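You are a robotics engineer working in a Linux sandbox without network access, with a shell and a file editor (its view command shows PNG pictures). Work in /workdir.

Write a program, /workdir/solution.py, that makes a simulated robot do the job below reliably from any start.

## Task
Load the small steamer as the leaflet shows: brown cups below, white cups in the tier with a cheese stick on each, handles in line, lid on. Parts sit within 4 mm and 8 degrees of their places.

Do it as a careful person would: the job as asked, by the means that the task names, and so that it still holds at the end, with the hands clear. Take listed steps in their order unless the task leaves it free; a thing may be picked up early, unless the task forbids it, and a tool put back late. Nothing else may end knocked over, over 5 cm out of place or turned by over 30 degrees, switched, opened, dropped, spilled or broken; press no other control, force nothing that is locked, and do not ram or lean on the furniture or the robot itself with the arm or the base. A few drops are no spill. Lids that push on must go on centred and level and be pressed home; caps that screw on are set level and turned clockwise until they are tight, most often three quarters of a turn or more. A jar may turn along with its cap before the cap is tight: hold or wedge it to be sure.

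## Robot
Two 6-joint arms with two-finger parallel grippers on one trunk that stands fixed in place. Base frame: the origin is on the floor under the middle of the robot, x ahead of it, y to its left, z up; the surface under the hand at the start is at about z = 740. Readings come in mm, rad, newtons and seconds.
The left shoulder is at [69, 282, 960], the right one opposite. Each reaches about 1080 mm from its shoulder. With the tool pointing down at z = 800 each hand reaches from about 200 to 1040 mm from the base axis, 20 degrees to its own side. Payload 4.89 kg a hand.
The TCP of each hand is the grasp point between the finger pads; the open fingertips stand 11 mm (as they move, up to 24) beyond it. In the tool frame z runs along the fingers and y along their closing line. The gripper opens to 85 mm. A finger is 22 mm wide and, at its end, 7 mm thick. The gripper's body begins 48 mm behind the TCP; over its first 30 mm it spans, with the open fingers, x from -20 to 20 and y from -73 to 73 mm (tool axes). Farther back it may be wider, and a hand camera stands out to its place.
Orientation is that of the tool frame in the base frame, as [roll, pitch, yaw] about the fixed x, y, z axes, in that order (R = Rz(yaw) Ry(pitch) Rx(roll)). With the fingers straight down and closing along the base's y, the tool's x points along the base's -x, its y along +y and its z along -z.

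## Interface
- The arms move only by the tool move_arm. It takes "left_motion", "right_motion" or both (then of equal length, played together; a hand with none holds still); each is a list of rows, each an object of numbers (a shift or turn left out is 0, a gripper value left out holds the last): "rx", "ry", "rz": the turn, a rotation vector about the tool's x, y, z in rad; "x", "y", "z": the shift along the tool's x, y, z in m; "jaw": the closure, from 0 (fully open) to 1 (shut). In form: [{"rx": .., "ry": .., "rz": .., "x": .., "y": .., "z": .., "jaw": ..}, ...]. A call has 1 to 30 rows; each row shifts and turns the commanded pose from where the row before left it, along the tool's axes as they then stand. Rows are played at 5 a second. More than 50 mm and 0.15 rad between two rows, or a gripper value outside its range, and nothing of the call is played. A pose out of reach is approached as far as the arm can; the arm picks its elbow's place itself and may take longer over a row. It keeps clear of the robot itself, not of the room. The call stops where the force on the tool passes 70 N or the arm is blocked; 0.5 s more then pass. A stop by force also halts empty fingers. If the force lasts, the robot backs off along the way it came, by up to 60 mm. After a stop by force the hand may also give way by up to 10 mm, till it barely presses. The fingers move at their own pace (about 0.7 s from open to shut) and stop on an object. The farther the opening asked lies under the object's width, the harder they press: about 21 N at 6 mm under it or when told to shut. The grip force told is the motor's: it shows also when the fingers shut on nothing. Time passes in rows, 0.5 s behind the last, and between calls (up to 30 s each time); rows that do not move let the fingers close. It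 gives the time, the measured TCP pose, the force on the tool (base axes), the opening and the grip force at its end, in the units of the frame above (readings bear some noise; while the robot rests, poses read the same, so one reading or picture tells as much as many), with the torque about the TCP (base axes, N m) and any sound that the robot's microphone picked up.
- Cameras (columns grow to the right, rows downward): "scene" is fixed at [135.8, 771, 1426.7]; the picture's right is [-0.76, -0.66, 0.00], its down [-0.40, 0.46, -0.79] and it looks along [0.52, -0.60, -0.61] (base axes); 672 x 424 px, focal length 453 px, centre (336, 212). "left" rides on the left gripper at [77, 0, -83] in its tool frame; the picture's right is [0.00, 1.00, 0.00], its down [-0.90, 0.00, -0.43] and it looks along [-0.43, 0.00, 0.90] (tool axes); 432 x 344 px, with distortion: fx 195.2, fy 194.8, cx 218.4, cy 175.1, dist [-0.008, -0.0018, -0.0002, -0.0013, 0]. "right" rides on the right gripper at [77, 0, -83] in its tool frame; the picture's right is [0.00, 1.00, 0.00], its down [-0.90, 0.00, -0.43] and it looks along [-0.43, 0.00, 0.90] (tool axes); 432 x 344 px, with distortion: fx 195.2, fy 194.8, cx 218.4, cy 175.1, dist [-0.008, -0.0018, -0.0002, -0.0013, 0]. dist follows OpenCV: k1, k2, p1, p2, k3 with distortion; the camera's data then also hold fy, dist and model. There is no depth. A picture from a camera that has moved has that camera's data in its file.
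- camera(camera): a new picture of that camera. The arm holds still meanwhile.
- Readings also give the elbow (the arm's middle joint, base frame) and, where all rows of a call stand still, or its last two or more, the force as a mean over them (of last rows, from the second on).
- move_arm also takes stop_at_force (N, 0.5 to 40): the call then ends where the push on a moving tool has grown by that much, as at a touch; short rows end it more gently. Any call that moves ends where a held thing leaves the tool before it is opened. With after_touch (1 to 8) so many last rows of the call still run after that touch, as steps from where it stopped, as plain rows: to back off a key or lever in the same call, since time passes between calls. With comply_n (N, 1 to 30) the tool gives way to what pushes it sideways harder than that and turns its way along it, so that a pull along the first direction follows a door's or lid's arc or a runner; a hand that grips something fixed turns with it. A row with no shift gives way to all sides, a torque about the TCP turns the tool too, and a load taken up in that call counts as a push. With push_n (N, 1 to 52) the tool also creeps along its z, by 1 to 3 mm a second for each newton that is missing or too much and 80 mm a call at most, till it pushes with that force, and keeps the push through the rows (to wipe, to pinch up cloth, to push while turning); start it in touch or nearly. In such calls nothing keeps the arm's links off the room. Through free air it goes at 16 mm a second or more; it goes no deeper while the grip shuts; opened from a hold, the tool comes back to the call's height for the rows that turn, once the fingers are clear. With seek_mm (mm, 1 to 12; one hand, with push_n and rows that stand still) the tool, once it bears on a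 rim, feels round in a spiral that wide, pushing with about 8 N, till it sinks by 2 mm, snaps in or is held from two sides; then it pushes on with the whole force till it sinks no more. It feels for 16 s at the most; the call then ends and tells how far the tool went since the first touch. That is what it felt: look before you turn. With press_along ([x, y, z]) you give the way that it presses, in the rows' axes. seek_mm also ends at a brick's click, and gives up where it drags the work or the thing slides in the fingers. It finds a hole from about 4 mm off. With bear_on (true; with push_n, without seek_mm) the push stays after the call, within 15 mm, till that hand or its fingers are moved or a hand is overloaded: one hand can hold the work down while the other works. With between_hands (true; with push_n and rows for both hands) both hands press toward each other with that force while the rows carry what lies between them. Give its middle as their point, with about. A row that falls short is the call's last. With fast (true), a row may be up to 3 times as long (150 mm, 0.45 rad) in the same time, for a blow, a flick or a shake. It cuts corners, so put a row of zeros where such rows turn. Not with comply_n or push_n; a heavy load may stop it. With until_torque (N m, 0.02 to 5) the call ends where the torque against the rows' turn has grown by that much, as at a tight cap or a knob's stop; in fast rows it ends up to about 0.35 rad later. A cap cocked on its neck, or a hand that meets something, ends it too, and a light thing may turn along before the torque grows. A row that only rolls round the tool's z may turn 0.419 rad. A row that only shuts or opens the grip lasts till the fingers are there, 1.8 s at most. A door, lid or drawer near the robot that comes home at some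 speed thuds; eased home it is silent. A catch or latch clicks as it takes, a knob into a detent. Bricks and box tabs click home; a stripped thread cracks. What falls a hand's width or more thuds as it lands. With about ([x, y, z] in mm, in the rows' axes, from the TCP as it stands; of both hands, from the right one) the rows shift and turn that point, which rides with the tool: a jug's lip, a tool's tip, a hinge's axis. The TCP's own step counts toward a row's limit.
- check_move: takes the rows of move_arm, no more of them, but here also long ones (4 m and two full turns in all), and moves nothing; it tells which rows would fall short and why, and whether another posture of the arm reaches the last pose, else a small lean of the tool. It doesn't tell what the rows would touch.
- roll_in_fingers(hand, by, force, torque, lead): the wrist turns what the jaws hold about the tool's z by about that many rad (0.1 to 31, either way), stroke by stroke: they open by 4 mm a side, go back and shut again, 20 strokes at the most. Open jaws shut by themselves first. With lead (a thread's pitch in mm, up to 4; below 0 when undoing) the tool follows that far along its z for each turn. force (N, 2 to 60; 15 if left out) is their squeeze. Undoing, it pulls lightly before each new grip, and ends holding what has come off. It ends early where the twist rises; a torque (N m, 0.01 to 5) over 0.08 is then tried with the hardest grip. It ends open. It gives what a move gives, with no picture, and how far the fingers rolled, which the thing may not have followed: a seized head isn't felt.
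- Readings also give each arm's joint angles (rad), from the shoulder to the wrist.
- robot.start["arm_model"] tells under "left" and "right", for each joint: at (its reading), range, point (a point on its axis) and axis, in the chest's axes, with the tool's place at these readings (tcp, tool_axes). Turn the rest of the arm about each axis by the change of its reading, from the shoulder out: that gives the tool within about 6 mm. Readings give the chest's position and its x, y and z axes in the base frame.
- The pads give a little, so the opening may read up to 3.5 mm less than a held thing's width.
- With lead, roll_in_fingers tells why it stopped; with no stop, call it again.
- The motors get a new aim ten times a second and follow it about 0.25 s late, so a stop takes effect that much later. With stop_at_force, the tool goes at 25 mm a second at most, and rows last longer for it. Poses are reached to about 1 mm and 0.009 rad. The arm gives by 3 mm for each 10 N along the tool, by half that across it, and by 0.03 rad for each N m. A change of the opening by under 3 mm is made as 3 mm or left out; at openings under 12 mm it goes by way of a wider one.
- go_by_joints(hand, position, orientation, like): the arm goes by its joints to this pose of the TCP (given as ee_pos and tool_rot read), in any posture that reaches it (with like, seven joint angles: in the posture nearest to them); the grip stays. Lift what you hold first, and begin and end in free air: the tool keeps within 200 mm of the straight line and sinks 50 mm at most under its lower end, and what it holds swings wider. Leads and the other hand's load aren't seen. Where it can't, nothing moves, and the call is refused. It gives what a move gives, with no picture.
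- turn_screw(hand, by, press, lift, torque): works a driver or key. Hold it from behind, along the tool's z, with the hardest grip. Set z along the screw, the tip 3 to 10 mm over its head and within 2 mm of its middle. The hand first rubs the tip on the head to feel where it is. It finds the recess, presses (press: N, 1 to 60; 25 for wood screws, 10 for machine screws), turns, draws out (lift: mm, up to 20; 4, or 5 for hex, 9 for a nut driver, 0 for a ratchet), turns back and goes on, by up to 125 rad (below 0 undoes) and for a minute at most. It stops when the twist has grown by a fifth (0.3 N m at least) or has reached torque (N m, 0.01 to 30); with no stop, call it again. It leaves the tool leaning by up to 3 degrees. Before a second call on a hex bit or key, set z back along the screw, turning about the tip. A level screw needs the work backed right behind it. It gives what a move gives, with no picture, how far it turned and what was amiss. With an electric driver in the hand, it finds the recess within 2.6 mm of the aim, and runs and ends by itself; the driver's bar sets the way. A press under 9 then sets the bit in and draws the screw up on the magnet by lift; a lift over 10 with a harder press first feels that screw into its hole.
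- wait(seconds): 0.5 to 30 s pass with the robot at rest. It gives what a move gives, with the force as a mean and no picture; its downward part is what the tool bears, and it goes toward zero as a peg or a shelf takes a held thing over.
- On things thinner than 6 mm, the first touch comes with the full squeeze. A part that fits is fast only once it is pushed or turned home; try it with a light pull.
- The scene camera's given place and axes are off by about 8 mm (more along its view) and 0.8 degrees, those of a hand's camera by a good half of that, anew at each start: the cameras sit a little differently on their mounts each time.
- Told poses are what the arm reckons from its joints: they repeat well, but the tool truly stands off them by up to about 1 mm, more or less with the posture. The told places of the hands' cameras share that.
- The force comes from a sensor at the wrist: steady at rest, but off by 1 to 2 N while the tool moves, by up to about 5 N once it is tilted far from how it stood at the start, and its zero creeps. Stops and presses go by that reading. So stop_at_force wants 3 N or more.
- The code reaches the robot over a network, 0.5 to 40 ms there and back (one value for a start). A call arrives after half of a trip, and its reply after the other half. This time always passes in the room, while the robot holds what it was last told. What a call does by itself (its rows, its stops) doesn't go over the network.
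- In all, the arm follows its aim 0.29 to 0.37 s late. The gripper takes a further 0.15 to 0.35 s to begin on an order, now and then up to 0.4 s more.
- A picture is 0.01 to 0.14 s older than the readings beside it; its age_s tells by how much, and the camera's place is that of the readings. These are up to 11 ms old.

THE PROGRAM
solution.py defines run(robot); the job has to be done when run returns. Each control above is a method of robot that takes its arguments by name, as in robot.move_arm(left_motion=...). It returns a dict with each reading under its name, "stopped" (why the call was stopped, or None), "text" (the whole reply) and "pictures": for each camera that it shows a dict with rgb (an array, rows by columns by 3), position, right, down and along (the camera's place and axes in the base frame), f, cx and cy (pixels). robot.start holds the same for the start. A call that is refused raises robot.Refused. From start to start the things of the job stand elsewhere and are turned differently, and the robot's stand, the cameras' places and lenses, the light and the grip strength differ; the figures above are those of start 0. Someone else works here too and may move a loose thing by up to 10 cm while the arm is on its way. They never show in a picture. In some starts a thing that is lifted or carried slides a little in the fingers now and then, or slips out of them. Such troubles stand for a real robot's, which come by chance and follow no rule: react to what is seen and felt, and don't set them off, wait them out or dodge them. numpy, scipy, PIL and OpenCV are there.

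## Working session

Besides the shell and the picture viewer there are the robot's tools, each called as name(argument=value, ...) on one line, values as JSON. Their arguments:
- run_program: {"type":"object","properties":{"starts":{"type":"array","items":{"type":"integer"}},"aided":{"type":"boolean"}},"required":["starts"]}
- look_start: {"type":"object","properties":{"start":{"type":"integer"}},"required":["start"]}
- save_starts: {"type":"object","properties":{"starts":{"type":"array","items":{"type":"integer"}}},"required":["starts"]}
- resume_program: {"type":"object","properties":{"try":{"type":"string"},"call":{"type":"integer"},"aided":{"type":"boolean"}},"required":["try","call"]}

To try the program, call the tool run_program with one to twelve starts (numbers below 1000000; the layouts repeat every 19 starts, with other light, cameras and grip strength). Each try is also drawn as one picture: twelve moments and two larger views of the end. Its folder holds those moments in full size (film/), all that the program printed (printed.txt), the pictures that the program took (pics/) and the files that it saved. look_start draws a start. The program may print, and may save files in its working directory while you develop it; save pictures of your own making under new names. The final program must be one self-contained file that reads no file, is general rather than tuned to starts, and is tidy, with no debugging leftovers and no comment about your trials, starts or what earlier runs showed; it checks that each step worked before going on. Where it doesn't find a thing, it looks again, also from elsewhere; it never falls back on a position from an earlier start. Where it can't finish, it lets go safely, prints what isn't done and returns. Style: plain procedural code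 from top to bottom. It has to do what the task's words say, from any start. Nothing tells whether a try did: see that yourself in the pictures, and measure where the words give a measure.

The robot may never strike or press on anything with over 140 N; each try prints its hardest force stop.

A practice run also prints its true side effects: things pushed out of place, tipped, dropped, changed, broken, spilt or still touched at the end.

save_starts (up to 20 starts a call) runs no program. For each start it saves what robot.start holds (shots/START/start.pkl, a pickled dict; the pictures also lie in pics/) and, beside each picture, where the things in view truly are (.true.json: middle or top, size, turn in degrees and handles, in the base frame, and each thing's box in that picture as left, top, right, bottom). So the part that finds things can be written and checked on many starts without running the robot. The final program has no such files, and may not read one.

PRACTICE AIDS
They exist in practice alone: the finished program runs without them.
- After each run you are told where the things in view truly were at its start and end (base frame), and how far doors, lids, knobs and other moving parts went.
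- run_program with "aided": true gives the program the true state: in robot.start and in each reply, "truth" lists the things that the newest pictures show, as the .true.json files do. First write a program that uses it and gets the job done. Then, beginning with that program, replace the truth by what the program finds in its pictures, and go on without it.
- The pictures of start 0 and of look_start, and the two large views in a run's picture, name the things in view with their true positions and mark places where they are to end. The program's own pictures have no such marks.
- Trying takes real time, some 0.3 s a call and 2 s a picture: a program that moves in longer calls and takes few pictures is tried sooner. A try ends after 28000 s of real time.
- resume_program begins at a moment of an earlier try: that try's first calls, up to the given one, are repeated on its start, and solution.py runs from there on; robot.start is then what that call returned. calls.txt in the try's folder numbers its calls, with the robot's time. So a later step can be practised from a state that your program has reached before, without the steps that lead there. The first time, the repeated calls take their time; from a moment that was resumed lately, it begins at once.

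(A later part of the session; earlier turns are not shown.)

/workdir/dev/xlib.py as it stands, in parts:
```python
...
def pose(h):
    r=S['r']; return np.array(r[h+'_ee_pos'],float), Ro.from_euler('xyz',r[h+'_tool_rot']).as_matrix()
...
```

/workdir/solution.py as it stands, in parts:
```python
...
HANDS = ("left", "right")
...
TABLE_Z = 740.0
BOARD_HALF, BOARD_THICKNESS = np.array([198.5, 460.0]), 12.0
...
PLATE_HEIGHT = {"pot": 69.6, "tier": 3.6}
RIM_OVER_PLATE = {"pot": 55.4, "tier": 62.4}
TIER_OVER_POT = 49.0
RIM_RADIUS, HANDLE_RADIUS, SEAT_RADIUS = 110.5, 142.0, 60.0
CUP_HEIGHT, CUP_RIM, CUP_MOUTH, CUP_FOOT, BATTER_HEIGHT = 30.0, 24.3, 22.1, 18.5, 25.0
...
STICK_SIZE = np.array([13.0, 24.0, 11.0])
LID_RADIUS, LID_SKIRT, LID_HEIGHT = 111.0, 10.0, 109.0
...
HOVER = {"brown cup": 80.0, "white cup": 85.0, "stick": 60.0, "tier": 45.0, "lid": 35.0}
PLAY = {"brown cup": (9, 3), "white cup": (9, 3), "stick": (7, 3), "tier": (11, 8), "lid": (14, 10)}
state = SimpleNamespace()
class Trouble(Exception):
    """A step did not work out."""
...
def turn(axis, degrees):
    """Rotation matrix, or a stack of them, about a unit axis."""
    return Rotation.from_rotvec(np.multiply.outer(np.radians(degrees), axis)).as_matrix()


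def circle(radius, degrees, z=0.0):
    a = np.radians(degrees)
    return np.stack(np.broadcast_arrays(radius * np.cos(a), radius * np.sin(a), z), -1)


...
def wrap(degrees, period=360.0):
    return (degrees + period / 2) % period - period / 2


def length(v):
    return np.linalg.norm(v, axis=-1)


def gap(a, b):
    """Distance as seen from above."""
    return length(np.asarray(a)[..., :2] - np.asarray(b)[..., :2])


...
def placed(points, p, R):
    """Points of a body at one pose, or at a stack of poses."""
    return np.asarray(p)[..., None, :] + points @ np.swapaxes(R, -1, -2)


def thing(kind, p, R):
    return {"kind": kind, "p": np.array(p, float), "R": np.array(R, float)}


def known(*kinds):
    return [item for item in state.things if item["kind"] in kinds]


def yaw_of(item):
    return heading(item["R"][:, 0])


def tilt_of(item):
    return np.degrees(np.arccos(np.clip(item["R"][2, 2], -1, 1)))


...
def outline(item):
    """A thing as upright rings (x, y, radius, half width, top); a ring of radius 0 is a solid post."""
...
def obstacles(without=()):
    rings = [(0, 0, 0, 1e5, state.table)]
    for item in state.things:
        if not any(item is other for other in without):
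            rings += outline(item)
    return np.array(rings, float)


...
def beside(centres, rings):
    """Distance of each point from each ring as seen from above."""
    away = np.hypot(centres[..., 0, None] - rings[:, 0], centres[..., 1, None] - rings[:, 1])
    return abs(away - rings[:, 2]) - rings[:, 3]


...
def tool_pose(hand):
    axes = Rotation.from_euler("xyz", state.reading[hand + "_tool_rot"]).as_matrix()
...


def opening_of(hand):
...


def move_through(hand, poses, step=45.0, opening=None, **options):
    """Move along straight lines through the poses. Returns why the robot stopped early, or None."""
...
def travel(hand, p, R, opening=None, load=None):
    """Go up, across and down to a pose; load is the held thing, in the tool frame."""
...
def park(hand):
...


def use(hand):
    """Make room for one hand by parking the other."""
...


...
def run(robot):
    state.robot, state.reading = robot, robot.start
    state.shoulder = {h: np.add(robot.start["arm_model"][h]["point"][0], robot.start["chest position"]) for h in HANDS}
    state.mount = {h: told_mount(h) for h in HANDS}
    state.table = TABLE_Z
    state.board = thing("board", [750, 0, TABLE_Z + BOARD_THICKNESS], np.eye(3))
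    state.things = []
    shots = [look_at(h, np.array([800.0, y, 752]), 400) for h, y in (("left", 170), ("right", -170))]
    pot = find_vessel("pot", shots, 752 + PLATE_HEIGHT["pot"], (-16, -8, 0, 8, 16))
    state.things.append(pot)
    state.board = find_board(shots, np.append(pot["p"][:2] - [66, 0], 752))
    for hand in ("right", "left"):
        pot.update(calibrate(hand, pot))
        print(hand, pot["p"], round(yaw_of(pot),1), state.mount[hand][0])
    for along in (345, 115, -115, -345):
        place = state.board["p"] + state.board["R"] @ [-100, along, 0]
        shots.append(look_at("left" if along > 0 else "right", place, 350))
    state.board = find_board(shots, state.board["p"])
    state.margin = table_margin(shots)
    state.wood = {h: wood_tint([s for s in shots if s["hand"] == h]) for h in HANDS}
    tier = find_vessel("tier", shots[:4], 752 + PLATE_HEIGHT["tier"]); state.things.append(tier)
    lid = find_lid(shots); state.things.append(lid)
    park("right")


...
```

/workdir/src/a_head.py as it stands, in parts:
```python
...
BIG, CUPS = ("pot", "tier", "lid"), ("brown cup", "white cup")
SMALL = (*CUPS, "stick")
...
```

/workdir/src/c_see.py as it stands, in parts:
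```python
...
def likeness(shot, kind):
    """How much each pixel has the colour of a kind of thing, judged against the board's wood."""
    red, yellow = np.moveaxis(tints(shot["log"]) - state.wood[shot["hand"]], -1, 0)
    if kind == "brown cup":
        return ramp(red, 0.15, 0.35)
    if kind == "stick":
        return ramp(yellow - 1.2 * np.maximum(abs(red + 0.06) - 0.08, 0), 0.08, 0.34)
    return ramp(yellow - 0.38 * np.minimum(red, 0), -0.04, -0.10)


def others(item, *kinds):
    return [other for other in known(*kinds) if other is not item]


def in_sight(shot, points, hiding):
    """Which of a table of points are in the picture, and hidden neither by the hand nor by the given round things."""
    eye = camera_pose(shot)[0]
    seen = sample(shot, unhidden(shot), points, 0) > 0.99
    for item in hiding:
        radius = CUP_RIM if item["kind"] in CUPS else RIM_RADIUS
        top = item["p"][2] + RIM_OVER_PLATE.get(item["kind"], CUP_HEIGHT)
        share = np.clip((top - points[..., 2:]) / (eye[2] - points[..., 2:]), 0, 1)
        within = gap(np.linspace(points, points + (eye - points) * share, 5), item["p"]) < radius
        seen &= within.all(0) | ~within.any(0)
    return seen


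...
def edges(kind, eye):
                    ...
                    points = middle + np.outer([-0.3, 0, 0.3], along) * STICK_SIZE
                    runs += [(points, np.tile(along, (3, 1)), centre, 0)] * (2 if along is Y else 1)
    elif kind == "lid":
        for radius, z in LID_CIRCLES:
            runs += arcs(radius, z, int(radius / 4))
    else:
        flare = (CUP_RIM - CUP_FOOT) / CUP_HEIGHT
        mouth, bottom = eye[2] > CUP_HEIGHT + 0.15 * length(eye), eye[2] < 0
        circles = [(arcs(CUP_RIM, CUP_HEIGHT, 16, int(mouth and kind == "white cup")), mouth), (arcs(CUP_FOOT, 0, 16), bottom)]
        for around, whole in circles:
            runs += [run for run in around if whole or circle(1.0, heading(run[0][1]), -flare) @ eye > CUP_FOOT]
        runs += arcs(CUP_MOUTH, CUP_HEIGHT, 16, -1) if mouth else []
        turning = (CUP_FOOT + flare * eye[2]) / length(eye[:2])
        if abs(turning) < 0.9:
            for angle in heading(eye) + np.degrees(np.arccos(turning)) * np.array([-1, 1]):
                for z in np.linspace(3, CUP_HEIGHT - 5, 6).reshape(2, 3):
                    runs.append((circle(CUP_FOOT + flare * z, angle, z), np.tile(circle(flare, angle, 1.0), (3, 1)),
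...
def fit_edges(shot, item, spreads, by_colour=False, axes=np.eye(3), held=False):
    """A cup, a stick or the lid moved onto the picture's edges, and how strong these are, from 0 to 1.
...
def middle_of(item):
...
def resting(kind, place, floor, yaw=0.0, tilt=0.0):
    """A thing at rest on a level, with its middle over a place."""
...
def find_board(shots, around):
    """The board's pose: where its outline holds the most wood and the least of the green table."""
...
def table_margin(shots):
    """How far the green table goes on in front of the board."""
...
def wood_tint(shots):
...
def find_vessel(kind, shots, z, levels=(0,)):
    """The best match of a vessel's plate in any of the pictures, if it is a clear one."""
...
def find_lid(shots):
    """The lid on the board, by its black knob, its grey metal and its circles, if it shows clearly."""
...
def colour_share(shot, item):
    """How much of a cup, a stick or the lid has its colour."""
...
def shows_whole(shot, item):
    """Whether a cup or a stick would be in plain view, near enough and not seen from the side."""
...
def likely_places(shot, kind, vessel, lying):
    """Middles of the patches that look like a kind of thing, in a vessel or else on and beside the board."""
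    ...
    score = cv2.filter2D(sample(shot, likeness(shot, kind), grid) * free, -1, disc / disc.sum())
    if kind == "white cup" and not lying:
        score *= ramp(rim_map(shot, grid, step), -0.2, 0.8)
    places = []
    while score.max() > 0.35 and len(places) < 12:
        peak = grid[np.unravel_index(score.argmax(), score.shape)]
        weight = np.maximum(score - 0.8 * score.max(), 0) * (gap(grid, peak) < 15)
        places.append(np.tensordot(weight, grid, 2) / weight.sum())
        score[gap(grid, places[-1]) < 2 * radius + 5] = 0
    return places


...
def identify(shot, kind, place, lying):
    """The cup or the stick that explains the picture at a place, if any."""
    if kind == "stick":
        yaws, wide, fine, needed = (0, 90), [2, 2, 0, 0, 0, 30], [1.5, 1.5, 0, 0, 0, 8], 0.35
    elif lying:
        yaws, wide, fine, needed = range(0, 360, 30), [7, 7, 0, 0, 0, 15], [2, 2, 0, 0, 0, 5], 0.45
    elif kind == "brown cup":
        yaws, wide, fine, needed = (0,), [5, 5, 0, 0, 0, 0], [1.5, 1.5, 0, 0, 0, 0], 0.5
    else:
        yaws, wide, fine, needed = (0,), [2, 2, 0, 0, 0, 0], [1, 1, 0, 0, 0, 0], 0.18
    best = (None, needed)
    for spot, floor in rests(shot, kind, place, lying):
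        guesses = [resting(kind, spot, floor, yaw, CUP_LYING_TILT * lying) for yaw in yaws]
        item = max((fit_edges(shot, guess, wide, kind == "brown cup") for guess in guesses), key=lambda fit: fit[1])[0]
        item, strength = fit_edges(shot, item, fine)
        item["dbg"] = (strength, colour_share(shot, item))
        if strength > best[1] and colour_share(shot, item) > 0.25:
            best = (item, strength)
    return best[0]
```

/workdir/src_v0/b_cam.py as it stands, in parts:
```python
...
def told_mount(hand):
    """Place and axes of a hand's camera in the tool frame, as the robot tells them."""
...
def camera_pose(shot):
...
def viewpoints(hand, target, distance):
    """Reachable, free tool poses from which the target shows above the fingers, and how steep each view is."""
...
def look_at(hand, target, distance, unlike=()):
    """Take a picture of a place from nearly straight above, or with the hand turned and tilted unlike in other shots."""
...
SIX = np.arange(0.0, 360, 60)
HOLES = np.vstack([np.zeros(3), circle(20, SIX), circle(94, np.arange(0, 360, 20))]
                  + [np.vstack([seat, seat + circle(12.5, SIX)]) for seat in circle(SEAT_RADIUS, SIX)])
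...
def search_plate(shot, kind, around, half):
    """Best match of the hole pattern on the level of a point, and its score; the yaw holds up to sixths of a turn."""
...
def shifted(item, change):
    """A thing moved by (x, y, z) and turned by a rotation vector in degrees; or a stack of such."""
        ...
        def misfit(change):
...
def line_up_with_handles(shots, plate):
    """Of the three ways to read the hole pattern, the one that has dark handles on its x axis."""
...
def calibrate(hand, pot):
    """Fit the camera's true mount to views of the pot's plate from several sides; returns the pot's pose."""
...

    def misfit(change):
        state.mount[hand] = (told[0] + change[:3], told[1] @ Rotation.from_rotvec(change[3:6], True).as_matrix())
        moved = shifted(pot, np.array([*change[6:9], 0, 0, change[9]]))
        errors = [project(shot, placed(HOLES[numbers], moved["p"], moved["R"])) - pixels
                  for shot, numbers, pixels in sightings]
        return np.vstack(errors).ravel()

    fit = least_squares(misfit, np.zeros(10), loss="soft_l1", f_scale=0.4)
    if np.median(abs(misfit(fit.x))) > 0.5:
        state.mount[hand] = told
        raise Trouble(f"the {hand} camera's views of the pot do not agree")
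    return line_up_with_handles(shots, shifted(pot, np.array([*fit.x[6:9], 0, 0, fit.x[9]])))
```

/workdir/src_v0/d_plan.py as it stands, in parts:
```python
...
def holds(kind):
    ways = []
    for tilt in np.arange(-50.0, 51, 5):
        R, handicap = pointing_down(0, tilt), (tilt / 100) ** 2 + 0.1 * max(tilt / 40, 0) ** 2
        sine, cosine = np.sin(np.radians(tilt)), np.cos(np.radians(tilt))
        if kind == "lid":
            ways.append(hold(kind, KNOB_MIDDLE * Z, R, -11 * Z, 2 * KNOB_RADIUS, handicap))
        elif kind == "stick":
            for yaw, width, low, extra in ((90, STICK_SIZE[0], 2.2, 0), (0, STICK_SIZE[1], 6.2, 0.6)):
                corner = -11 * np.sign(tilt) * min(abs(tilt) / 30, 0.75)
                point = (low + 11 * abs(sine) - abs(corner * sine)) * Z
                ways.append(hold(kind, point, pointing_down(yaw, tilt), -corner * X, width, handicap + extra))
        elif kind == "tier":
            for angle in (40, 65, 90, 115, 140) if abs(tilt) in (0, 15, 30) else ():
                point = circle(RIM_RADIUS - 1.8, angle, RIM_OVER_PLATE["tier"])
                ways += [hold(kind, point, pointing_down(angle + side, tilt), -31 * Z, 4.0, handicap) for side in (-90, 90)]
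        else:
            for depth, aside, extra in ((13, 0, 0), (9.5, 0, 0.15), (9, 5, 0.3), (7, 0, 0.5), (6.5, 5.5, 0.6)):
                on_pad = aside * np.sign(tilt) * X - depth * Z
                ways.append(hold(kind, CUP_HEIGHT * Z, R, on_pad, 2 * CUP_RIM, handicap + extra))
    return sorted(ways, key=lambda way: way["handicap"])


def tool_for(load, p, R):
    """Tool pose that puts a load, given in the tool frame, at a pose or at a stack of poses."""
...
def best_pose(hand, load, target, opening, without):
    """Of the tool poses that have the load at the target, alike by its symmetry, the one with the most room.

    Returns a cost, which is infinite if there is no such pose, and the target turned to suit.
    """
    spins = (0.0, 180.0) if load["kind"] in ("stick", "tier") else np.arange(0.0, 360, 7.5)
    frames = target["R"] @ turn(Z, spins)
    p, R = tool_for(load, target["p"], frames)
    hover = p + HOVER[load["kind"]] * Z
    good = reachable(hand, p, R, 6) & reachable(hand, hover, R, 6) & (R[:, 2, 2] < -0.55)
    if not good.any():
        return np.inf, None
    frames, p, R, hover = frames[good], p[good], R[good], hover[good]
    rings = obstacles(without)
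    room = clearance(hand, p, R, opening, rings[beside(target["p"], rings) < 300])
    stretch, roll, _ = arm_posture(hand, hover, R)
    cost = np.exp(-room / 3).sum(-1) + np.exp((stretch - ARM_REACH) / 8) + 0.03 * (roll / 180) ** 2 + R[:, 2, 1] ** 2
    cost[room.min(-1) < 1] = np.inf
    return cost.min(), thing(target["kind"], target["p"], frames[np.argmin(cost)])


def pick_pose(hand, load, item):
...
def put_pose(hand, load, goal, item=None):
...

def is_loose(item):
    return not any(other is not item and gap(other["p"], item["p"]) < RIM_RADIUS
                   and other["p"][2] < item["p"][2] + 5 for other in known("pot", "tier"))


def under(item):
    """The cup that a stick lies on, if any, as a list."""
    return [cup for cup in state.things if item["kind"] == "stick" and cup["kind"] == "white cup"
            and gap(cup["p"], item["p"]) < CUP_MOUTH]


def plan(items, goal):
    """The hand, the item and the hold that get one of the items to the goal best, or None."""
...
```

```bash
cd /workdir && python3 - <<'E'
p='src/c_see.py'; s=open(p).read()
s=s.replace('''        seen &= within.all(0) | ~within.any(0)
''','''        open_to_above = points[..., 2] > item["p"][2] - 2 if item["kind"] != "lid" else points[..., 2] > top
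        seen &= within.all(0) & open_to_above | ~within.any(0)
''')
s=s.replace("score[gap(grid, places[-1]) < 2 * radius + 5] = 0","score[gap(grid, places[-1]) < radius + 17] = 0")
s=s.replace('''        if strength > best[1] and colour_share(shot, item) > 0.25:''','''        if strength > best[1] and colour_share(shot, item) > (0.25 if kind == "brown cup" and not lying else 0.6):''')
s=s.replace('''def others(item, *kinds):
    return [other for other in known(*kinds) if other is not item]


''','')
open(p,'w').write(s)

p='src/d_plan.py'; s=open(p).read()
s=s.replace("((13, 0, 0), (9.5, 0, 0.15), (9, 5, 0.3), (7, 0, 0.5), (6.5, 5.5, 0.6))","((13, 0, 0), (9.5, 0, 0.15), (9, 5, 0.3), (7, 0, 0.5), (9, 7, 0.55), (6.5, 5.5, 0.6))")
s=s.replace("(0, STICK_SIZE[1], 6.2, 0.6)","(0, STICK_SIZE[1], 6.2, 1.5)")
s=s.replace('''    cost[room.min(-1) < 1] = np.inf
''','''    cost += 0.04 * length(R[..., 0] - tool_pose(hand)[1][:, 0])
    cost[room.min(-1) < 1] = np.inf
''')
open(p,'w').write(s)

p='src/b_cam.py'; s=open(p).read()
old=s[s.index("    fit = least_squares(misfit, np.zeros(10)"):]
new='''    fit = least_squares(misfit, np.zeros(10), loss="soft_l1", f_scale=0.4)
    rise = state.board["p"][2] + PLATE_HEIGHT["pot"] - pot["p"][2]
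    if abs(fit.x[8] - rise) < 3:
        fit = least_squares(lambda change: np.append(misfit(change), 30 * (change[8] - rise)),
                            np.r_[fit.x[:8], rise, fit.x[9]], loss="soft_l1", f_scale=0.4)
    if np.median(abs(misfit(fit.x))) > 0.5:
        state.mount[hand] = told
        raise Trouble(f"the {hand} camera's views of the pot do not agree")
    return line_up_with_handles(shots, shifted(pot, np.array([*fit.x[6:9], 0, 0, fit.x[9]])))
'''
s=s.replace(old,new)
open(p,'w').write(s)
E
cat > src/e_track.py <<'E'


# ---------------------------------------------------------------- keeping track

def forget(item):
    state.things = [other for other in state.things if other is not item]


def is_known(item):
    return any(item is other for other in state.things)


def steamer():
    """The uppermost vessel of the steamer as it stands so far."""
    pot = known("pot")[0]
    return max((item for item in known("pot", "tier") if gap(item["p"], pot["p"]) < RIM_RADIUS),
               key=lambda item: item["p"][2])


def relocate(vessel, pose):
    """Give a vessel a new pose, and take along what it holds and what it stands on."""
    p, spin = vessel["p"], pose["R"] @ vessel["R"].T
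    for item in state.things:
        if gap(item["p"], p) < RIM_RADIUS:
            item.update(p=pose["p"] + spin @ (item["p"] - p), R=spin @ item["R"])


def plate_in(shot, vessel, guess, leeway, hiding=()):
    """The vessel's pose from its holes, if enough of those that should show lie where the guess has them."""
    fitted, agreeing = fit_plate(shot, guess, np.array(leeway, float))
    holes = placed(HOLES, fitted["p"], fitted["R"])
    cups = [thing(cup["kind"], fitted["p"] + fitted["R"] @ ((cup["p"] - vessel["p"]) @ vessel["R"]), cup["R"])
            for cup in known(*CUPS) if gap(cup["p"], vessel["p"]) < RIM_RADIUS and cup["p"][2] > vessel["p"][2] - 5]
    expected = in_sight(shot, holes[None], [fitted, *cups, *hiding])[0]
    for cup in [*cups, *hiding]:
        expected &= gap(holes, cup["p"]) > CUP_RIM
    fitted["dbg"] = (len(agreeing), expected.sum(), expected[agreeing].sum())
    return fitted if expected[agreeing].sum() >= max(7, 0.55 * expected.sum()) else None


def measure(shot, vessel, hiding=()):
    """Bring a standing vessel's pose up to date, also if it has been moved; tells whether the picture shows it."""
    leeway = [3, 3, 1, 0.01, 0.01, 2]
    fitted = plate_in(shot, vessel, vessel, leeway, hiding)
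    if fitted is None:
        guess = search_plate(shot, vessel["kind"], vessel["p"], 130)[1]
        guess["R"] = turn(Z, yaw_of(vessel) + wrap(yaw_of(guess) - yaw_of(vessel), 60))
        fitted = plate_in(shot, vessel, guess, leeway, hiding)
        if fitted and gap(fitted["p"], vessel["p"]) > 10:
            fitted = line_up_with_handles([shot], fitted)
    if fitted:
        relocate(vessel, fitted)
    return fitted is not None


def find_loose_lid(shots):
    """Bring the pose of the lid on the board up to date; tells whether the pictures show it."""
    lid = find_lid(shots)
    if lid and known("lid"):
        known("lid")[0].update(lid)
    elif lid:
        state.things.append(lid)
    return lid is not None


def differs(a, b):
    turned = a["kind"] == "stick" and abs(wrap(yaw_of(a) - yaw_of(b), 180)) > 15
    return turned or length(middle_of(a) - middle_of(b)) > 4 or abs(tilt_of(a) - tilt_of(b)) > 30


def observe(shot, inside=()):
    """Bring the cups and sticks on the board and inside the given vessels up to date with a picture."""
    eye = camera_pose(shot)[0]
    for kind in SMALL:
        regions = [None, *inside]
        watched = [item for item in known(kind) if shows_whole(shot, item)
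                   and (is_loose(item) or any(gap(item["p"], vessel["p"]) < RIM_RADIUS for vessel in inside))]
        confirmed = []
        for lying in (False, True):
            unseen = [item for item in watched if not any(item is other for other in confirmed)]
            if lying and (kind == "stick" or len(known(kind)) >= 6 and not unseen):
                break
            for place in [place for region in regions for place in likely_places(shot, kind, region, lying)]:
                item = identify(shot, kind, place, lying)
                if item is None or not shows_whole(shot, item):
                    continue
                item["range"] = length(item["p"] - eye)
                near = 13 if kind == "stick" else 35
                old = [other for other in known(kind) if length(middle_of(other) - middle_of(item)) < near + 5 * (kind == "stick")
                       and (gap(other["p"], item["p"]) < near or abs(other["p"][2] - item["p"][2]) > 5)]
                if not old:
                    state.things.append(item)
                elif any(old[0] is other for other in confirmed):
                    continue
                elif item["range"] < 1.3 * old[0]["range"] or differs(item, old[0]) and item["range"] < 2 * old[0]["range"]:
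                    old[0].update(item)
                confirmed.append((old or [item])[0])
        for item in watched:
            if not any(item is other for other in confirmed) and (colour_share(shot, item) < 0.2 or length(item["p"] - eye) < 250):
                forget(item)


def open_vessels():
    """The vessels that can be looked into."""
    return [vessel for vessel in known("pot", "tier")
            if not any(gap(item["p"], vessel["p"]) < RIM_RADIUS and item["p"][2] > vessel["p"][2] + 20
                       for item in known(*BIG))]


def look_from_either(place, distance):
    """A picture of a place by the hand on its side, or else by the other one."""
    first, second = HANDS if (place - state.board["p"]) @ state.board["R"][:, 1] > 0 else HANDS[::-1]
    return look_at(first if len(viewpoints(first, place, distance)[0]) else second, place, distance)


def inspect(vessel):
    """Look into a vessel from above, and bring it and what it holds up to date."""
    for distance in (230, 330, 400):
        shot = look_from_either(vessel["p"], distance)
        if measure(shot, vessel):
            if distance > 230:
                shot = look_from_either(vessel["p"], 230)
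                measure(shot, vessel)
            observe(shot, [vessel])
            return
    raise Trouble(f"the {vessel['kind']} is not to be seen")


def on_board(x, y):
    return state.board["p"] + state.board["R"] @ [x, y, 0]


def search(kinds, near=()):
    """Look at ever more places until six of each of the kinds are known."""
    views = [(place, 300) for place in near] + [(vessel["p"], 280) for vessel in open_vessels()]
    views += [(on_board(-195, y), 280) for y in (-420, -280, -140, 0, 140, 280, 420)]
    views += [(on_board(x, y), 320) for x in (-60, 140) for y in (450, 170, -170, -450)]
    for place, distance in views:
        if all(len(known(kind)) >= 6 for kind in kinds):
            return
        if any(len(viewpoints(hand, place, distance)[0]) for hand in HANDS):
            shot = look_from_either(place, distance)
            observe(shot, [vessel for vessel in open_vessels() if gap(vessel["p"], place) < 150 and measure(shot, vessel)])
E
cat > src/f_job.py <<'E'


# ---------------------------------------------------------------- picking and placing

def squeeze(load):
    """The opening to ask for when gripping; a stick is only just squeezed."""
    return load["width"] - {"stick": 2.0, "tier": 4.0, "lid": 13.0}.get(load["kind"], 7.5)


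def holding(hand, load):
    return squeeze(load) + 0.8 < opening_of(hand) < load["width"] + 3.5


def close_to(hand, p, R):
    now_p, now_R = tool_pose(hand)
    return length(p - now_p) < 7 and length(R - now_R).max() < 0.3


def look_at_item(hand, item):
    """Bring the thing under the hand, and its neighbours, up to date."""
    shot = snap(hand)
    if item["kind"] == "tier":
        seen = measure(shot, item) if is_loose(item) else True
    elif item["kind"] == "lid":
        seen = find_loose_lid([shot]) if is_loose(item) else True
    else:
        around = [vessel for vessel in open_vessels() if gap(vessel["p"], item["p"]) < RIM_RADIUS]
        observe(shot, [vessel for vessel in around if measure(shot, vessel)])
        seen = is_known(item)
    if not seen:
        raise Trouble(f"the {item['kind']} is no longer where it was")


def pick(hand, item, load):
    kind = item["kind"]
    opening = load["width"] + 2 * PLAY[kind][0 if is_loose(item) else 1]
    for looks in range(5):
        frame = pick_pose(hand, load, item)[1]
        if frame is None or looks == 4:
            raise Trouble(f"the {kind} cannot be gripped as planned")
        p, R = tool_for(load, frame["p"], frame["R"])
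        hover = p + HOVER[kind] * Z
        if looks and close_to(hand, hover, R):
            break
        travel(hand, hover, R, opening)
        look_at_item(hand, item)
    move_through(hand, [(hover, R)])
    move_through(hand, [(p, R)], stop_at_force=4)
    if tool_pose(hand)[0][2] < p[2] + 2.5:
        set_opening(hand, squeeze(load))
        if holding(hand, load):
            forget(item)
            state.held = (hand, load, item)
            move_through(hand, [(hover, R)], 20)
            return
        set_opening(hand, opening)
    move_through(hand, [(hover, R)])
    raise Trouble(f"the {kind} was not gripped")


def held_pose(hand, load):
    p, R = tool_pose(hand)
    return thing(load["kind"], p + R @ load["p"], R @ load["R"])


def look_at_load(hand, load):
    """Bring the pose of the held thing in the fingers up to date; returns the picture."""
    shot, item = snap(hand), held_pose(hand, load)
    if not holding(hand, load):
        raise Trouble(f"the {load['kind']} has slipped out")
    if load["kind"] == "tier":
        fitted = plate_in(shot, item, item, [5, 5, 5, 3, 3, 3])
    else:
        spreads = {"stick": [2, 0.5, 1.5, 1, 7, 1], "lid": [2.5, 1, 2.5, 1.5, 4, 0]}.get(load["kind"], [2.5, 0.7, 2.5, 1, 5, 0])
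        fitted, strength = fit_edges(shot, item, spreads, axes=shot["R"], held=True)
        fitted["dbg"] = strength
        fitted = fitted if strength > 0.15 else None
    if fitted is None:
        raise Trouble(f"the {load['kind']} does not show in the fingers")
    load.update(p=(fitted["p"] - shot["p"]) @ shot["R"], R=shot["R"].T @ fitted["R"], dbg=fitted["dbg"])
    return shot


def put(hand, load, aim, vessel=None):
    """Set the held thing down where aim() tells; vessel is the one that it goes into, if that can be watched."""
    kind = load["kind"]
    for looks in range(5):
        frame = put_pose(hand, load, aim())[1]
        if frame is None or looks == 4:
            raise Trouble(f"the {kind} cannot be set down as it is held")
        p, R = tool_for(load, frame["p"], frame["R"])
        hover = p + HOVER[kind] * Z
        if looks and close_to(hand, hover, R):
            break
        travel(hand, hover, R, load=load)
        shot = look_at_load(hand, load)
        hiding = [held_pose(hand, load)] if kind in CUPS else []
        if vessel and not measure(shot, vessel, hiding):
            raise Trouble(f"the {vessel['kind']} is not where it was")
    above = 14 if kind in BIG else 5
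    stopped = move_through(hand, [(hover, R)]) or move_through(hand, [(p + above * Z, R)], stop_at_force=4)
    if not stopped:
        move_through(hand, [(p + (above - 1) * Z, R), (p - 3 * Z, R)], 0.6 if kind == "stick" else 1.0, stop_at_force=3)
    if not holding(hand, load) or tool_pose(hand)[0][2] > p[2] + 4:
        move_through(hand, [(hover, R)], 20)
        raise Trouble(f"the {kind} did not go down into its place")
    item = state.held[2]
    item.update(frame, range=np.inf)
    set_opening(hand, load["width"] + 2 * PLAY[kind][1])
    state.things.append(item)
    state.held = None
    move_through(hand, [(tool_pose(hand)[0] + 15 * Z, R)], 5)
    move_through(hand, [(hover, R)])
    return item


def free_places(item):
    """Upright poses on the board with room around them, the handiest first."""
    kind, rings = item["kind"], obstacles([item])[1:]
    rings[:, 3] += rings[:, 2]
    rings[:, 2] = 0
    foot = {"tier": RIM_RADIUS, "lid": RIM_RADIUS - 30}.get(kind, 45)
    xs, ys = (np.arange(foot - half, half - foot, 12.0) for half in BOARD_HALF)
    spots = np.array([on_board(x, y) for x in xs for y in ys])
    own = np.array(outline(resting(kind, np.zeros(3), 0, yaw_of(item))))
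    room = (beside(spots[:, None, :2] + own[:, :2], rings) - own[:, 2:3] - own[:, 3:4]).min((1, 2))
    cost = 0.03 * gap(spots, item["p"] if kind in BIG else on_board(-100, 0)) - np.minimum(room, 60)
    return [resting(kind, spots[n], state.board["p"][2], yaw_of(item)) for n in np.argsort(cost)[:120:6] if room[n] > 5]


def set_aside(hand, load):
    """Put the held thing down on a free part of the board."""
    place = next((place for place in free_places(state.held[2]) if put_pose(hand, load, place)[1]), None)
    if place is None:
        raise Trouble(f"there is no room to put the {load['kind']} down")
    look_at_item(hand, put(hand, load, lambda: place))


def regrasp(items):
    """Stand one of the things upright on a free part of the board, where it can be taken anew."""
    for item in items:
        for place in free_places(item)[:6]:
            way = plan([item], place)[1]
            if way:
                hand, _, load = way
                use(hand)
                pick(hand, item, load)
                return set_aside(hand, load)
    raise Trouble(f"no {items[0]['kind']} can be gripped")


# ---------------------------------------------------------------- the job

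def goals(kind):
    """The poses in which the things of a kind are to end."""
    base = known("pot" if kind in ("brown cup", "tier") else "tier")[0]
    if kind in BIG:
        rise = TIER_OVER_POT if kind == "tier" else RIM_OVER_PLATE["tier"] - LID_SKIRT
        return [thing(kind, base["p"] + rise * Z, base["R"])]
    seats = [thing(kind, base["p"] + base["R"] @ circle(SEAT_RADIUS, angle), base["R"] @ turn(Z, angle)) for angle in SIX]
    for seat in seats if kind == "stick" else ():
        cups = [cup["p"] for cup in known("white cup") if length(cup["p"] - seat["p"]) < 5]
        seat["p"] = np.mean([seat["p"], *cups], 0) + BATTER_HEIGHT * Z
    return seats


def settled(item, goal):
    turned = abs(wrap(yaw_of(item) - yaw_of(goal), 180)) if item["kind"] in ("stick", "tier") else 0
    return gap(item["p"], goal["p"]) < 2.8 and abs(item["p"][2] - goal["p"][2]) < 3 and max(turned, tilt_of(item)) < 5


def vacant(kind):
    return [number for number, goal in enumerate(goals(kind)) if not any(settled(item, goal) for item in known(kind))]


def check_cover(hand, item):
    """Measure how the tier or the lid has come to sit."""
    shot = look_at(hand, item["p"] + 40 * Z, 230)
    if item["kind"] == "tier":
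        fitted = plate_in(shot, item, item, [5, 5, 5, 3, 3, 3])
    else:
        fitted, strength = fit_edges(shot, item, [2, 2, 2, 1.5, 1.5, 0])
        fitted["dbg"] = strength
    if fitted is None:
        raise Trouble(f"the {item['kind']} does not show where it was put")
    item.update(fitted)


def move_next(kind):
    """Bring one thing of a kind to a place that is still vacant."""
    places = goals(kind)
    spare = [item for item in known(kind) if not any(settled(item, goal) for goal in places)]
    if not spare:
        raise Trouble(f"a {kind} is missing")
    strays = [item for item in spare if not is_loose(item)]
    if strays and kind in BIG:
        return regrasp(strays)
    if strays:
        spare, numbers = strays[:1], [min(vacant(kind), key=lambda n: gap(places[n]["p"], strays[0]["p"]))]
    else:
        numbers = sorted(vacant(kind), key=lambda n: -length(places[n]["p"][:2]))
    if kind in BIG:
        inspect(steamer())
    for number in numbers:
        way = plan(spare, goals(kind)[number])[1]
        if way:
            break
    else:
        return regrasp(spare)
    hand, item, load = way
    use(hand)
    pick(hand, item, load)
    put(hand, load, lambda: goals(kind)[number], None if kind in BIG else steamer())
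    check_cover(hand, item) if kind in BIG else look_at_item(hand, item)


def recover(kind):
    """Put down what is held, and find what is missing."""
    near = []
    if state.held:
        hand, load, item = state.held
        if holding(hand, load):
            return set_aside(hand, load)
        state.held = None
        near = [np.append(tool_pose(hand)[0][:2], state.board["p"][2])]
    inspect(steamer())
    if kind in SMALL:
        search([kind], near)


def complete(kind):
    """Bring all things of a kind to their places, and see that they are there."""
    troubled = False
    while troubled or vacant(kind):
        try:
            if troubled:
                recover(kind)
            else:
                move_next(kind)
            if kind in SMALL and not vacant(kind):
                inspect(steamer())
            troubled = False
        except (Trouble, state.robot.Refused) as trouble:
            print(f"Trouble: {trouble}")
            state.troubles += 1
            troubled = True
            if state.troubles > 12:
                raise Trouble("too much has gone wrong") from trouble


def take_stock():
    """Calibrate the cameras on the pot, and find the board and everything on it."""
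    shots = [look_at(hand, np.array([800.0, y, state.board["p"][2]]), 400) for hand, y in zip(HANDS, (170, -170))]
    pot = find_vessel("pot", shots, state.board["p"][2] + PLATE_HEIGHT["pot"], (-16, -8, 0, 8, 16))
    if pot is None:
        raise Trouble("the pot is not to be seen")
    state.things.append(pot)
    state.board = find_board(shots, np.append(pot["p"][:2], state.board["p"][2]))
    for hand in HANDS[::-1]:
        pot.update(calibrate(hand, pot))
    survey = [look_from_either(on_board(-100, y), 350) for y in (345, 115, -115, -345)]
    shots += survey
    state.board = find_board(shots, state.board["p"])
    state.margin = table_margin(shots)
    state.wood = {hand: wood_tint([shot for shot in shots if shot["hand"] == hand]) for hand in HANDS}
    tier = find_vessel("tier", shots, state.board["p"][2] + PLATE_HEIGHT["tier"])
    state.things.append(line_up_with_handles(shots, tier))
    find_loose_lid(shots)
    for shot in survey:
        observe(shot)
    search(SMALL)


def run(robot):
    state.robot, state.reading = robot, robot.start
    state.shoulder = {hand: np.add(robot.start["arm_model"][hand]["point"][0], robot.start["chest position"])
                      for hand in HANDS}
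    state.mount = {hand: told_mount(hand) for hand in HANDS}
    state.table = TABLE_Z
    state.board = thing("board", [750, 0, TABLE_Z + BOARD_THICKNESS], np.eye(3))
    state.things, state.held, state.troubles = [], None, 0
    steps = ["brown cup", "tier", "white cup", "stick", "lid"]
    try:
        take_stock()
        while steps:
            complete(steps[0])
            steps.pop(0)
    except (Trouble, robot.Refused) as trouble:
        print(f"Stopped: {trouble}. Not done: {', '.join(steps)}.")
    for hand in HANDS:
        park(hand)
E
python3 - <<'E'
p='/workdir/src/d_plan.py'; s=open(p).read()
old=s[s.index('def is_loose('):s.index('def under(')]
new='''def is_loose(item):
    """Whether a thing stands on the board or the table, not in or on a vessel."""
    return not any(other is not item and gap(other["p"], item["p"]) < RIM_RADIUS + 40 * (item["kind"] in BIG)
                   and other["p"][2] < item["p"][2] + 5 for other in known("pot", "tier"))


'''
s=s.replace(old,new)
open(p,'w').write(s)
E
cat > dev/wrap.py <<'E'


# ======== development harness ========
import pickle as _pickle, time as _time, traceback as _tb, sys as _sys
np.set_printoptions(precision=1, suppress=True, linewidth=200)
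_LOG = []
_F = open('trace.txt', 'w')
def _p(*a):
    print(f"[{state.robot.n:3d} s{len(_LOG) - 1} {state.reading['time_s']:.0f}]", *a, file=_F, flush=True)
_snap = snap
def snap(hand):
    s = _snap(hand)
    f = _sys._getframe(1); tag = f.f_code.co_name + '<' + f.f_back.f_code.co_name
    s['id'] = len(_LOG)
    e = {k: v for k, v in s.items() if k != 'log'}
    state.truth = state.robot.last.get('truth')
    e.update(rgb=state.robot.last['pictures'][hand]['rgb'], truth=state.truth, tag=tag, t=state.reading['time_s'],
             call=state.robot.n, things=_pickle.loads(_pickle.dumps(state.things)), mount=dict(state.mount),
             held=_pickle.loads(_pickle.dumps(state.held)))
    _LOG.append(e)
    return s
def _true(item):
    key = item['kind'].split()[0]
    T = [t for t in (getattr(state, 'truth', None) or []) if key in t['name'].split()]
    if not T: return ''
    off = {'pot': -7.1, 'tier': 29.4, 'lid': 54.5}.get(item['kind'])
    m = middle_of(item) if off is None else item['p'] + item['R'][:, 2] * off
    t = min(T, key=lambda t: length(np.array(t['centre']) - m))
    y = f" yaw{wrap(yaw_of(item) - t['yaw'], 180):+.0f}" if key in ('stick', 'tier', 'pot') else ''
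    return f"err{m - t['centre']}{y} tilt {tilt_of(item):.0f}/{t['tilt']}"
def _d(item):
    return f"{item['kind']} {item['p']} {np.round(item.get('dbg', 0), 2).tolist()} {_true(item)}"
class _Spy:
    def __init__(s, r): s.r = r; s.start = r.start; s.Refused = r.Refused; s.n = 0
    def __getattr__(s, k):
        f = getattr(s.r, k)
        def g(**kw):
            s.n += 1
            s.last = f(**kw)
            h = 'left' if 'left_motion' in kw else 'right'
            if s.last.get('stopped') and kw.get('stop_at_force') != 3: _p('  STOP', s.last['stopped'], s.last[h + '_ee_pos'], s.last[h + '_ft_force'], s.last[h + '_opening'])
            for line in s.last.get('text', '').splitlines():
                if ('sound' in line.lower() or 'short' in line.lower()): _p('  TEXT', line[:200])
            return s.last
        return g
_pick, _put, _lal, _lai, _measure, _observe, _cc, _recover, _so, _ts = pick, put, look_at_load, look_at_item, measure, observe, check_cover, recover, set_opening, take_stock
def pick(hand, item, load):
    _p('PICK', hand, item['kind'], item['p'], 'handicap', round(load['handicap'], 2), 'tilt', round(tilt_of({'R': -load['R']})), 'w', load['width'])
    _pick(hand, item, load)
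def set_opening(hand, opening):
    _so(hand, opening)
    _p(f"  jaw {opening:.1f} -> {opening_of(hand)} {state.reading[hand + '_grip_force']} N z {tool_pose(hand)[0][2]:.1f} F", state.reading[hand + '_ft_force'])
def put(hand, load, aim, vessel=None):
    item = _put(hand, load, aim, vessel)
    return item
def look_at_load(hand, load):
    before = dict(load)
    s = _lal(hand, load)
    _p('  load', load['p'] - before['p'], Rotation.from_matrix(load['R'] @ before['R'].T).as_rotvec(degrees=True), _d(dict(held_pose(hand, load), dbg=load['dbg'])))
    return s
def _goal(item):
    try:
        g = min(goals(item['kind']), key=lambda g: length(g['p'] - item['p']))
        return f"GOAL d{item['p'] - g['p']} yaw{wrap(yaw_of(item) - yaw_of(g), 180) * (item['kind'] in ('stick', 'tier')):+.1f}" if length(g['p'] - item['p']) < 30 else ''
    except IndexError: return ''
def look_at_item(hand, item):
    before = item['p']
    _lai(hand, item)
    _p('  item', item['p'] - before, _d(item), _goal(item))
def check_cover(hand, item):
    _cc(hand, item)
    _p('  cover', _d(item), _goal(item))
def measure(shot, vessel, *a):
    before = vessel['p']
    ok = _measure(shot, vessel, *a)
    _p('  meas', ok, vessel['p'] - before, _true(vessel), state.plate_dbg)
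    return ok
_pi = plate_in
def plate_in(shot, vessel, guess, leeway, *a):
    global fit_plate
    keep = fit_plate; got = []
    fit_plate = lambda *b: got.append(keep(*b)) or got[0]
    try: return _pi(shot, vessel, guess, leeway, *a)
    finally: fit_plate = keep; state.plate_dbg = [int(x) for x in got[0][0].get('dbg', [])]
def observe(shot, *a):
    before = list(state.things)
    _observe(shot, *a)
    if len(before) > 14:
        for it in state.things:
            if not any(it is b for b in before): _p('  + NEW', _d(it))
    for it in before:
        if not is_known(it): _p('  - GONE', _d(it))
def recover(kind):
    _p('RECOVER', kind)
    _recover(kind)
def take_stock():
    _ts()
    _p('STOCK', [len(known(k)) for k in BIG + SMALL], state.margin)
_init = Trouble.__init__
def _tinit(self, *a):
    _init(self, *a); _p('TROUBLE', *a)
Trouble.__init__ = _tinit
_run = run
def run(robot):
    try:
        _run(_Spy(robot))
    finally:
        print('cpu', round(_time.process_time(), 1))
        _pickle.dump(dict(shots=_LOG, state={k: v for k, v in vars(state).items() if k not in ('robot', 'reading')}), open('log.pkl', 'wb'))
E
cat src/*.py dev/wrap.py > solution.py && python3 -c "import ast;ast.parse(open('solution.py').read())" && python3 -m pyflakes solution.py 2>&1 | head
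```

```text
python3.13: No module named pyflakes
```

run_program(starts=[0], aided=true)

```text
start 0: the program ran to its end; ended at 1770 s after 918 calls; force stops 0; side effects: none; picture: runs/010_start0/film.png
truly, at the start (base frame, mm): small steamer pot middle [776.0, 78.0, 814.0], turned -90.0 degrees; small steamer tier middle [779.0, 393.0, 785.0], turned -68.0 degrees; small steamer lid middle [779.0, -227.0, 806.0], turned -90.0 degrees; brown batter cup middle [551.0, 323.0, 767.0], turned -90.0 degrees; white batter cup middle [554.0, -128.0, 767.0], turned -50.0 degrees; cheese stick middle [553.0, 200.0, 757.0], turned -11.0 degrees; brown batter cup middle [531.0, 422.0, 767.0], turned -95.0 degrees; white batter cup middle [516.0, -242.0, 767.0], turned 36.0 degrees; cheese stick middle [618.0, 147.0, 757.0], turned -2.0 degrees; brown batter cup middle [515.0, 507.0, 767.0], turned -131.0 degrees; white batter cup middle [522.0, -331.0, 767.0], turned -92.0 degrees; cheese stick middle [533.0, 112.0, 757.0], turned -27.0 degrees; brown batter cup middle [629.0, 323.0, 767.0], turned -90.0 degrees; white batter cup middle [627.0, -107.0, 767.0], turned 85.0 degrees; cheese stick middle [515.0, 198.0, 757.0], turned -102.0 degrees; brown batter cup middle [629.0, 403.0, 767.0], turned -90.0 degrees
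truly, at the end (base frame, mm): small steamer pot middle [776.0, 78.0, 814.0], turned -90.0 degrees; small steamer tier middle [655.0, 426.0, 785.0], turned -71.0 degrees; small steamer lid middle [779.0, -227.0, 806.0], turned -90.0 degrees; brown batter cup middle [828.0, 109.0, 837.0], turned -90.0 degrees; white batter cup middle [554.0, -128.0, 767.0], turned -50.0 degrees; cheese stick middle [553.0, 200.0, 757.0], turned -11.0 degrees; brown batter cup middle [828.0, 48.0, 837.0], turned -175.0 degrees; white batter cup middle [516.0, -242.0, 767.0], turned 36.0 degrees; cheese stick middle [618.0, 147.0, 757.0], turned -3.0 degrees; brown batter cup middle [776.0, 138.0, 837.0], turned -155.0 degrees; white batter cup middle [522.0, -331.0, 767.0], turned -92.0 degrees; cheese stick middle [533.0, 112.0, 757.0], turned -27.0 degrees; brown batter cup middle [725.0, 109.0, 837.0], turned -90.0 degrees; white batter cup middle [627.0, -107.0, 767.0], turned 85.0 degrees; cheese stick middle [515.0, 198.0, 757.0], turned -102.0 degrees; brown batter cup middle [725.0, 46.0, 837.0], turned -61.0 degrees
Trouble: the brown cup has slipped out
Trouble: the brown cup has slipped out
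Trouble: a brown cup is missing
Trouble: the tier does not show in the fingers
Trouble: the tier does not show in the fingers
Trouble: the tier does not show in the fingers
Trouble: the tier does not show in the fingers
Trouble: the tier does not show in the fingers
Trouble: the left hand did not get to [705. 161. 971.]: stopped in row 1 (left hand): the held thing left the tool; the commanded pose is now the measured one
Trouble: a tier is missing
Trouble: a tier is missing
Trouble: a tier is missing
Trouble: a tier is missing
Stopped: too much has gone wrong. Not done: tier, white cup, stick, lid.
cpu 350.3
```

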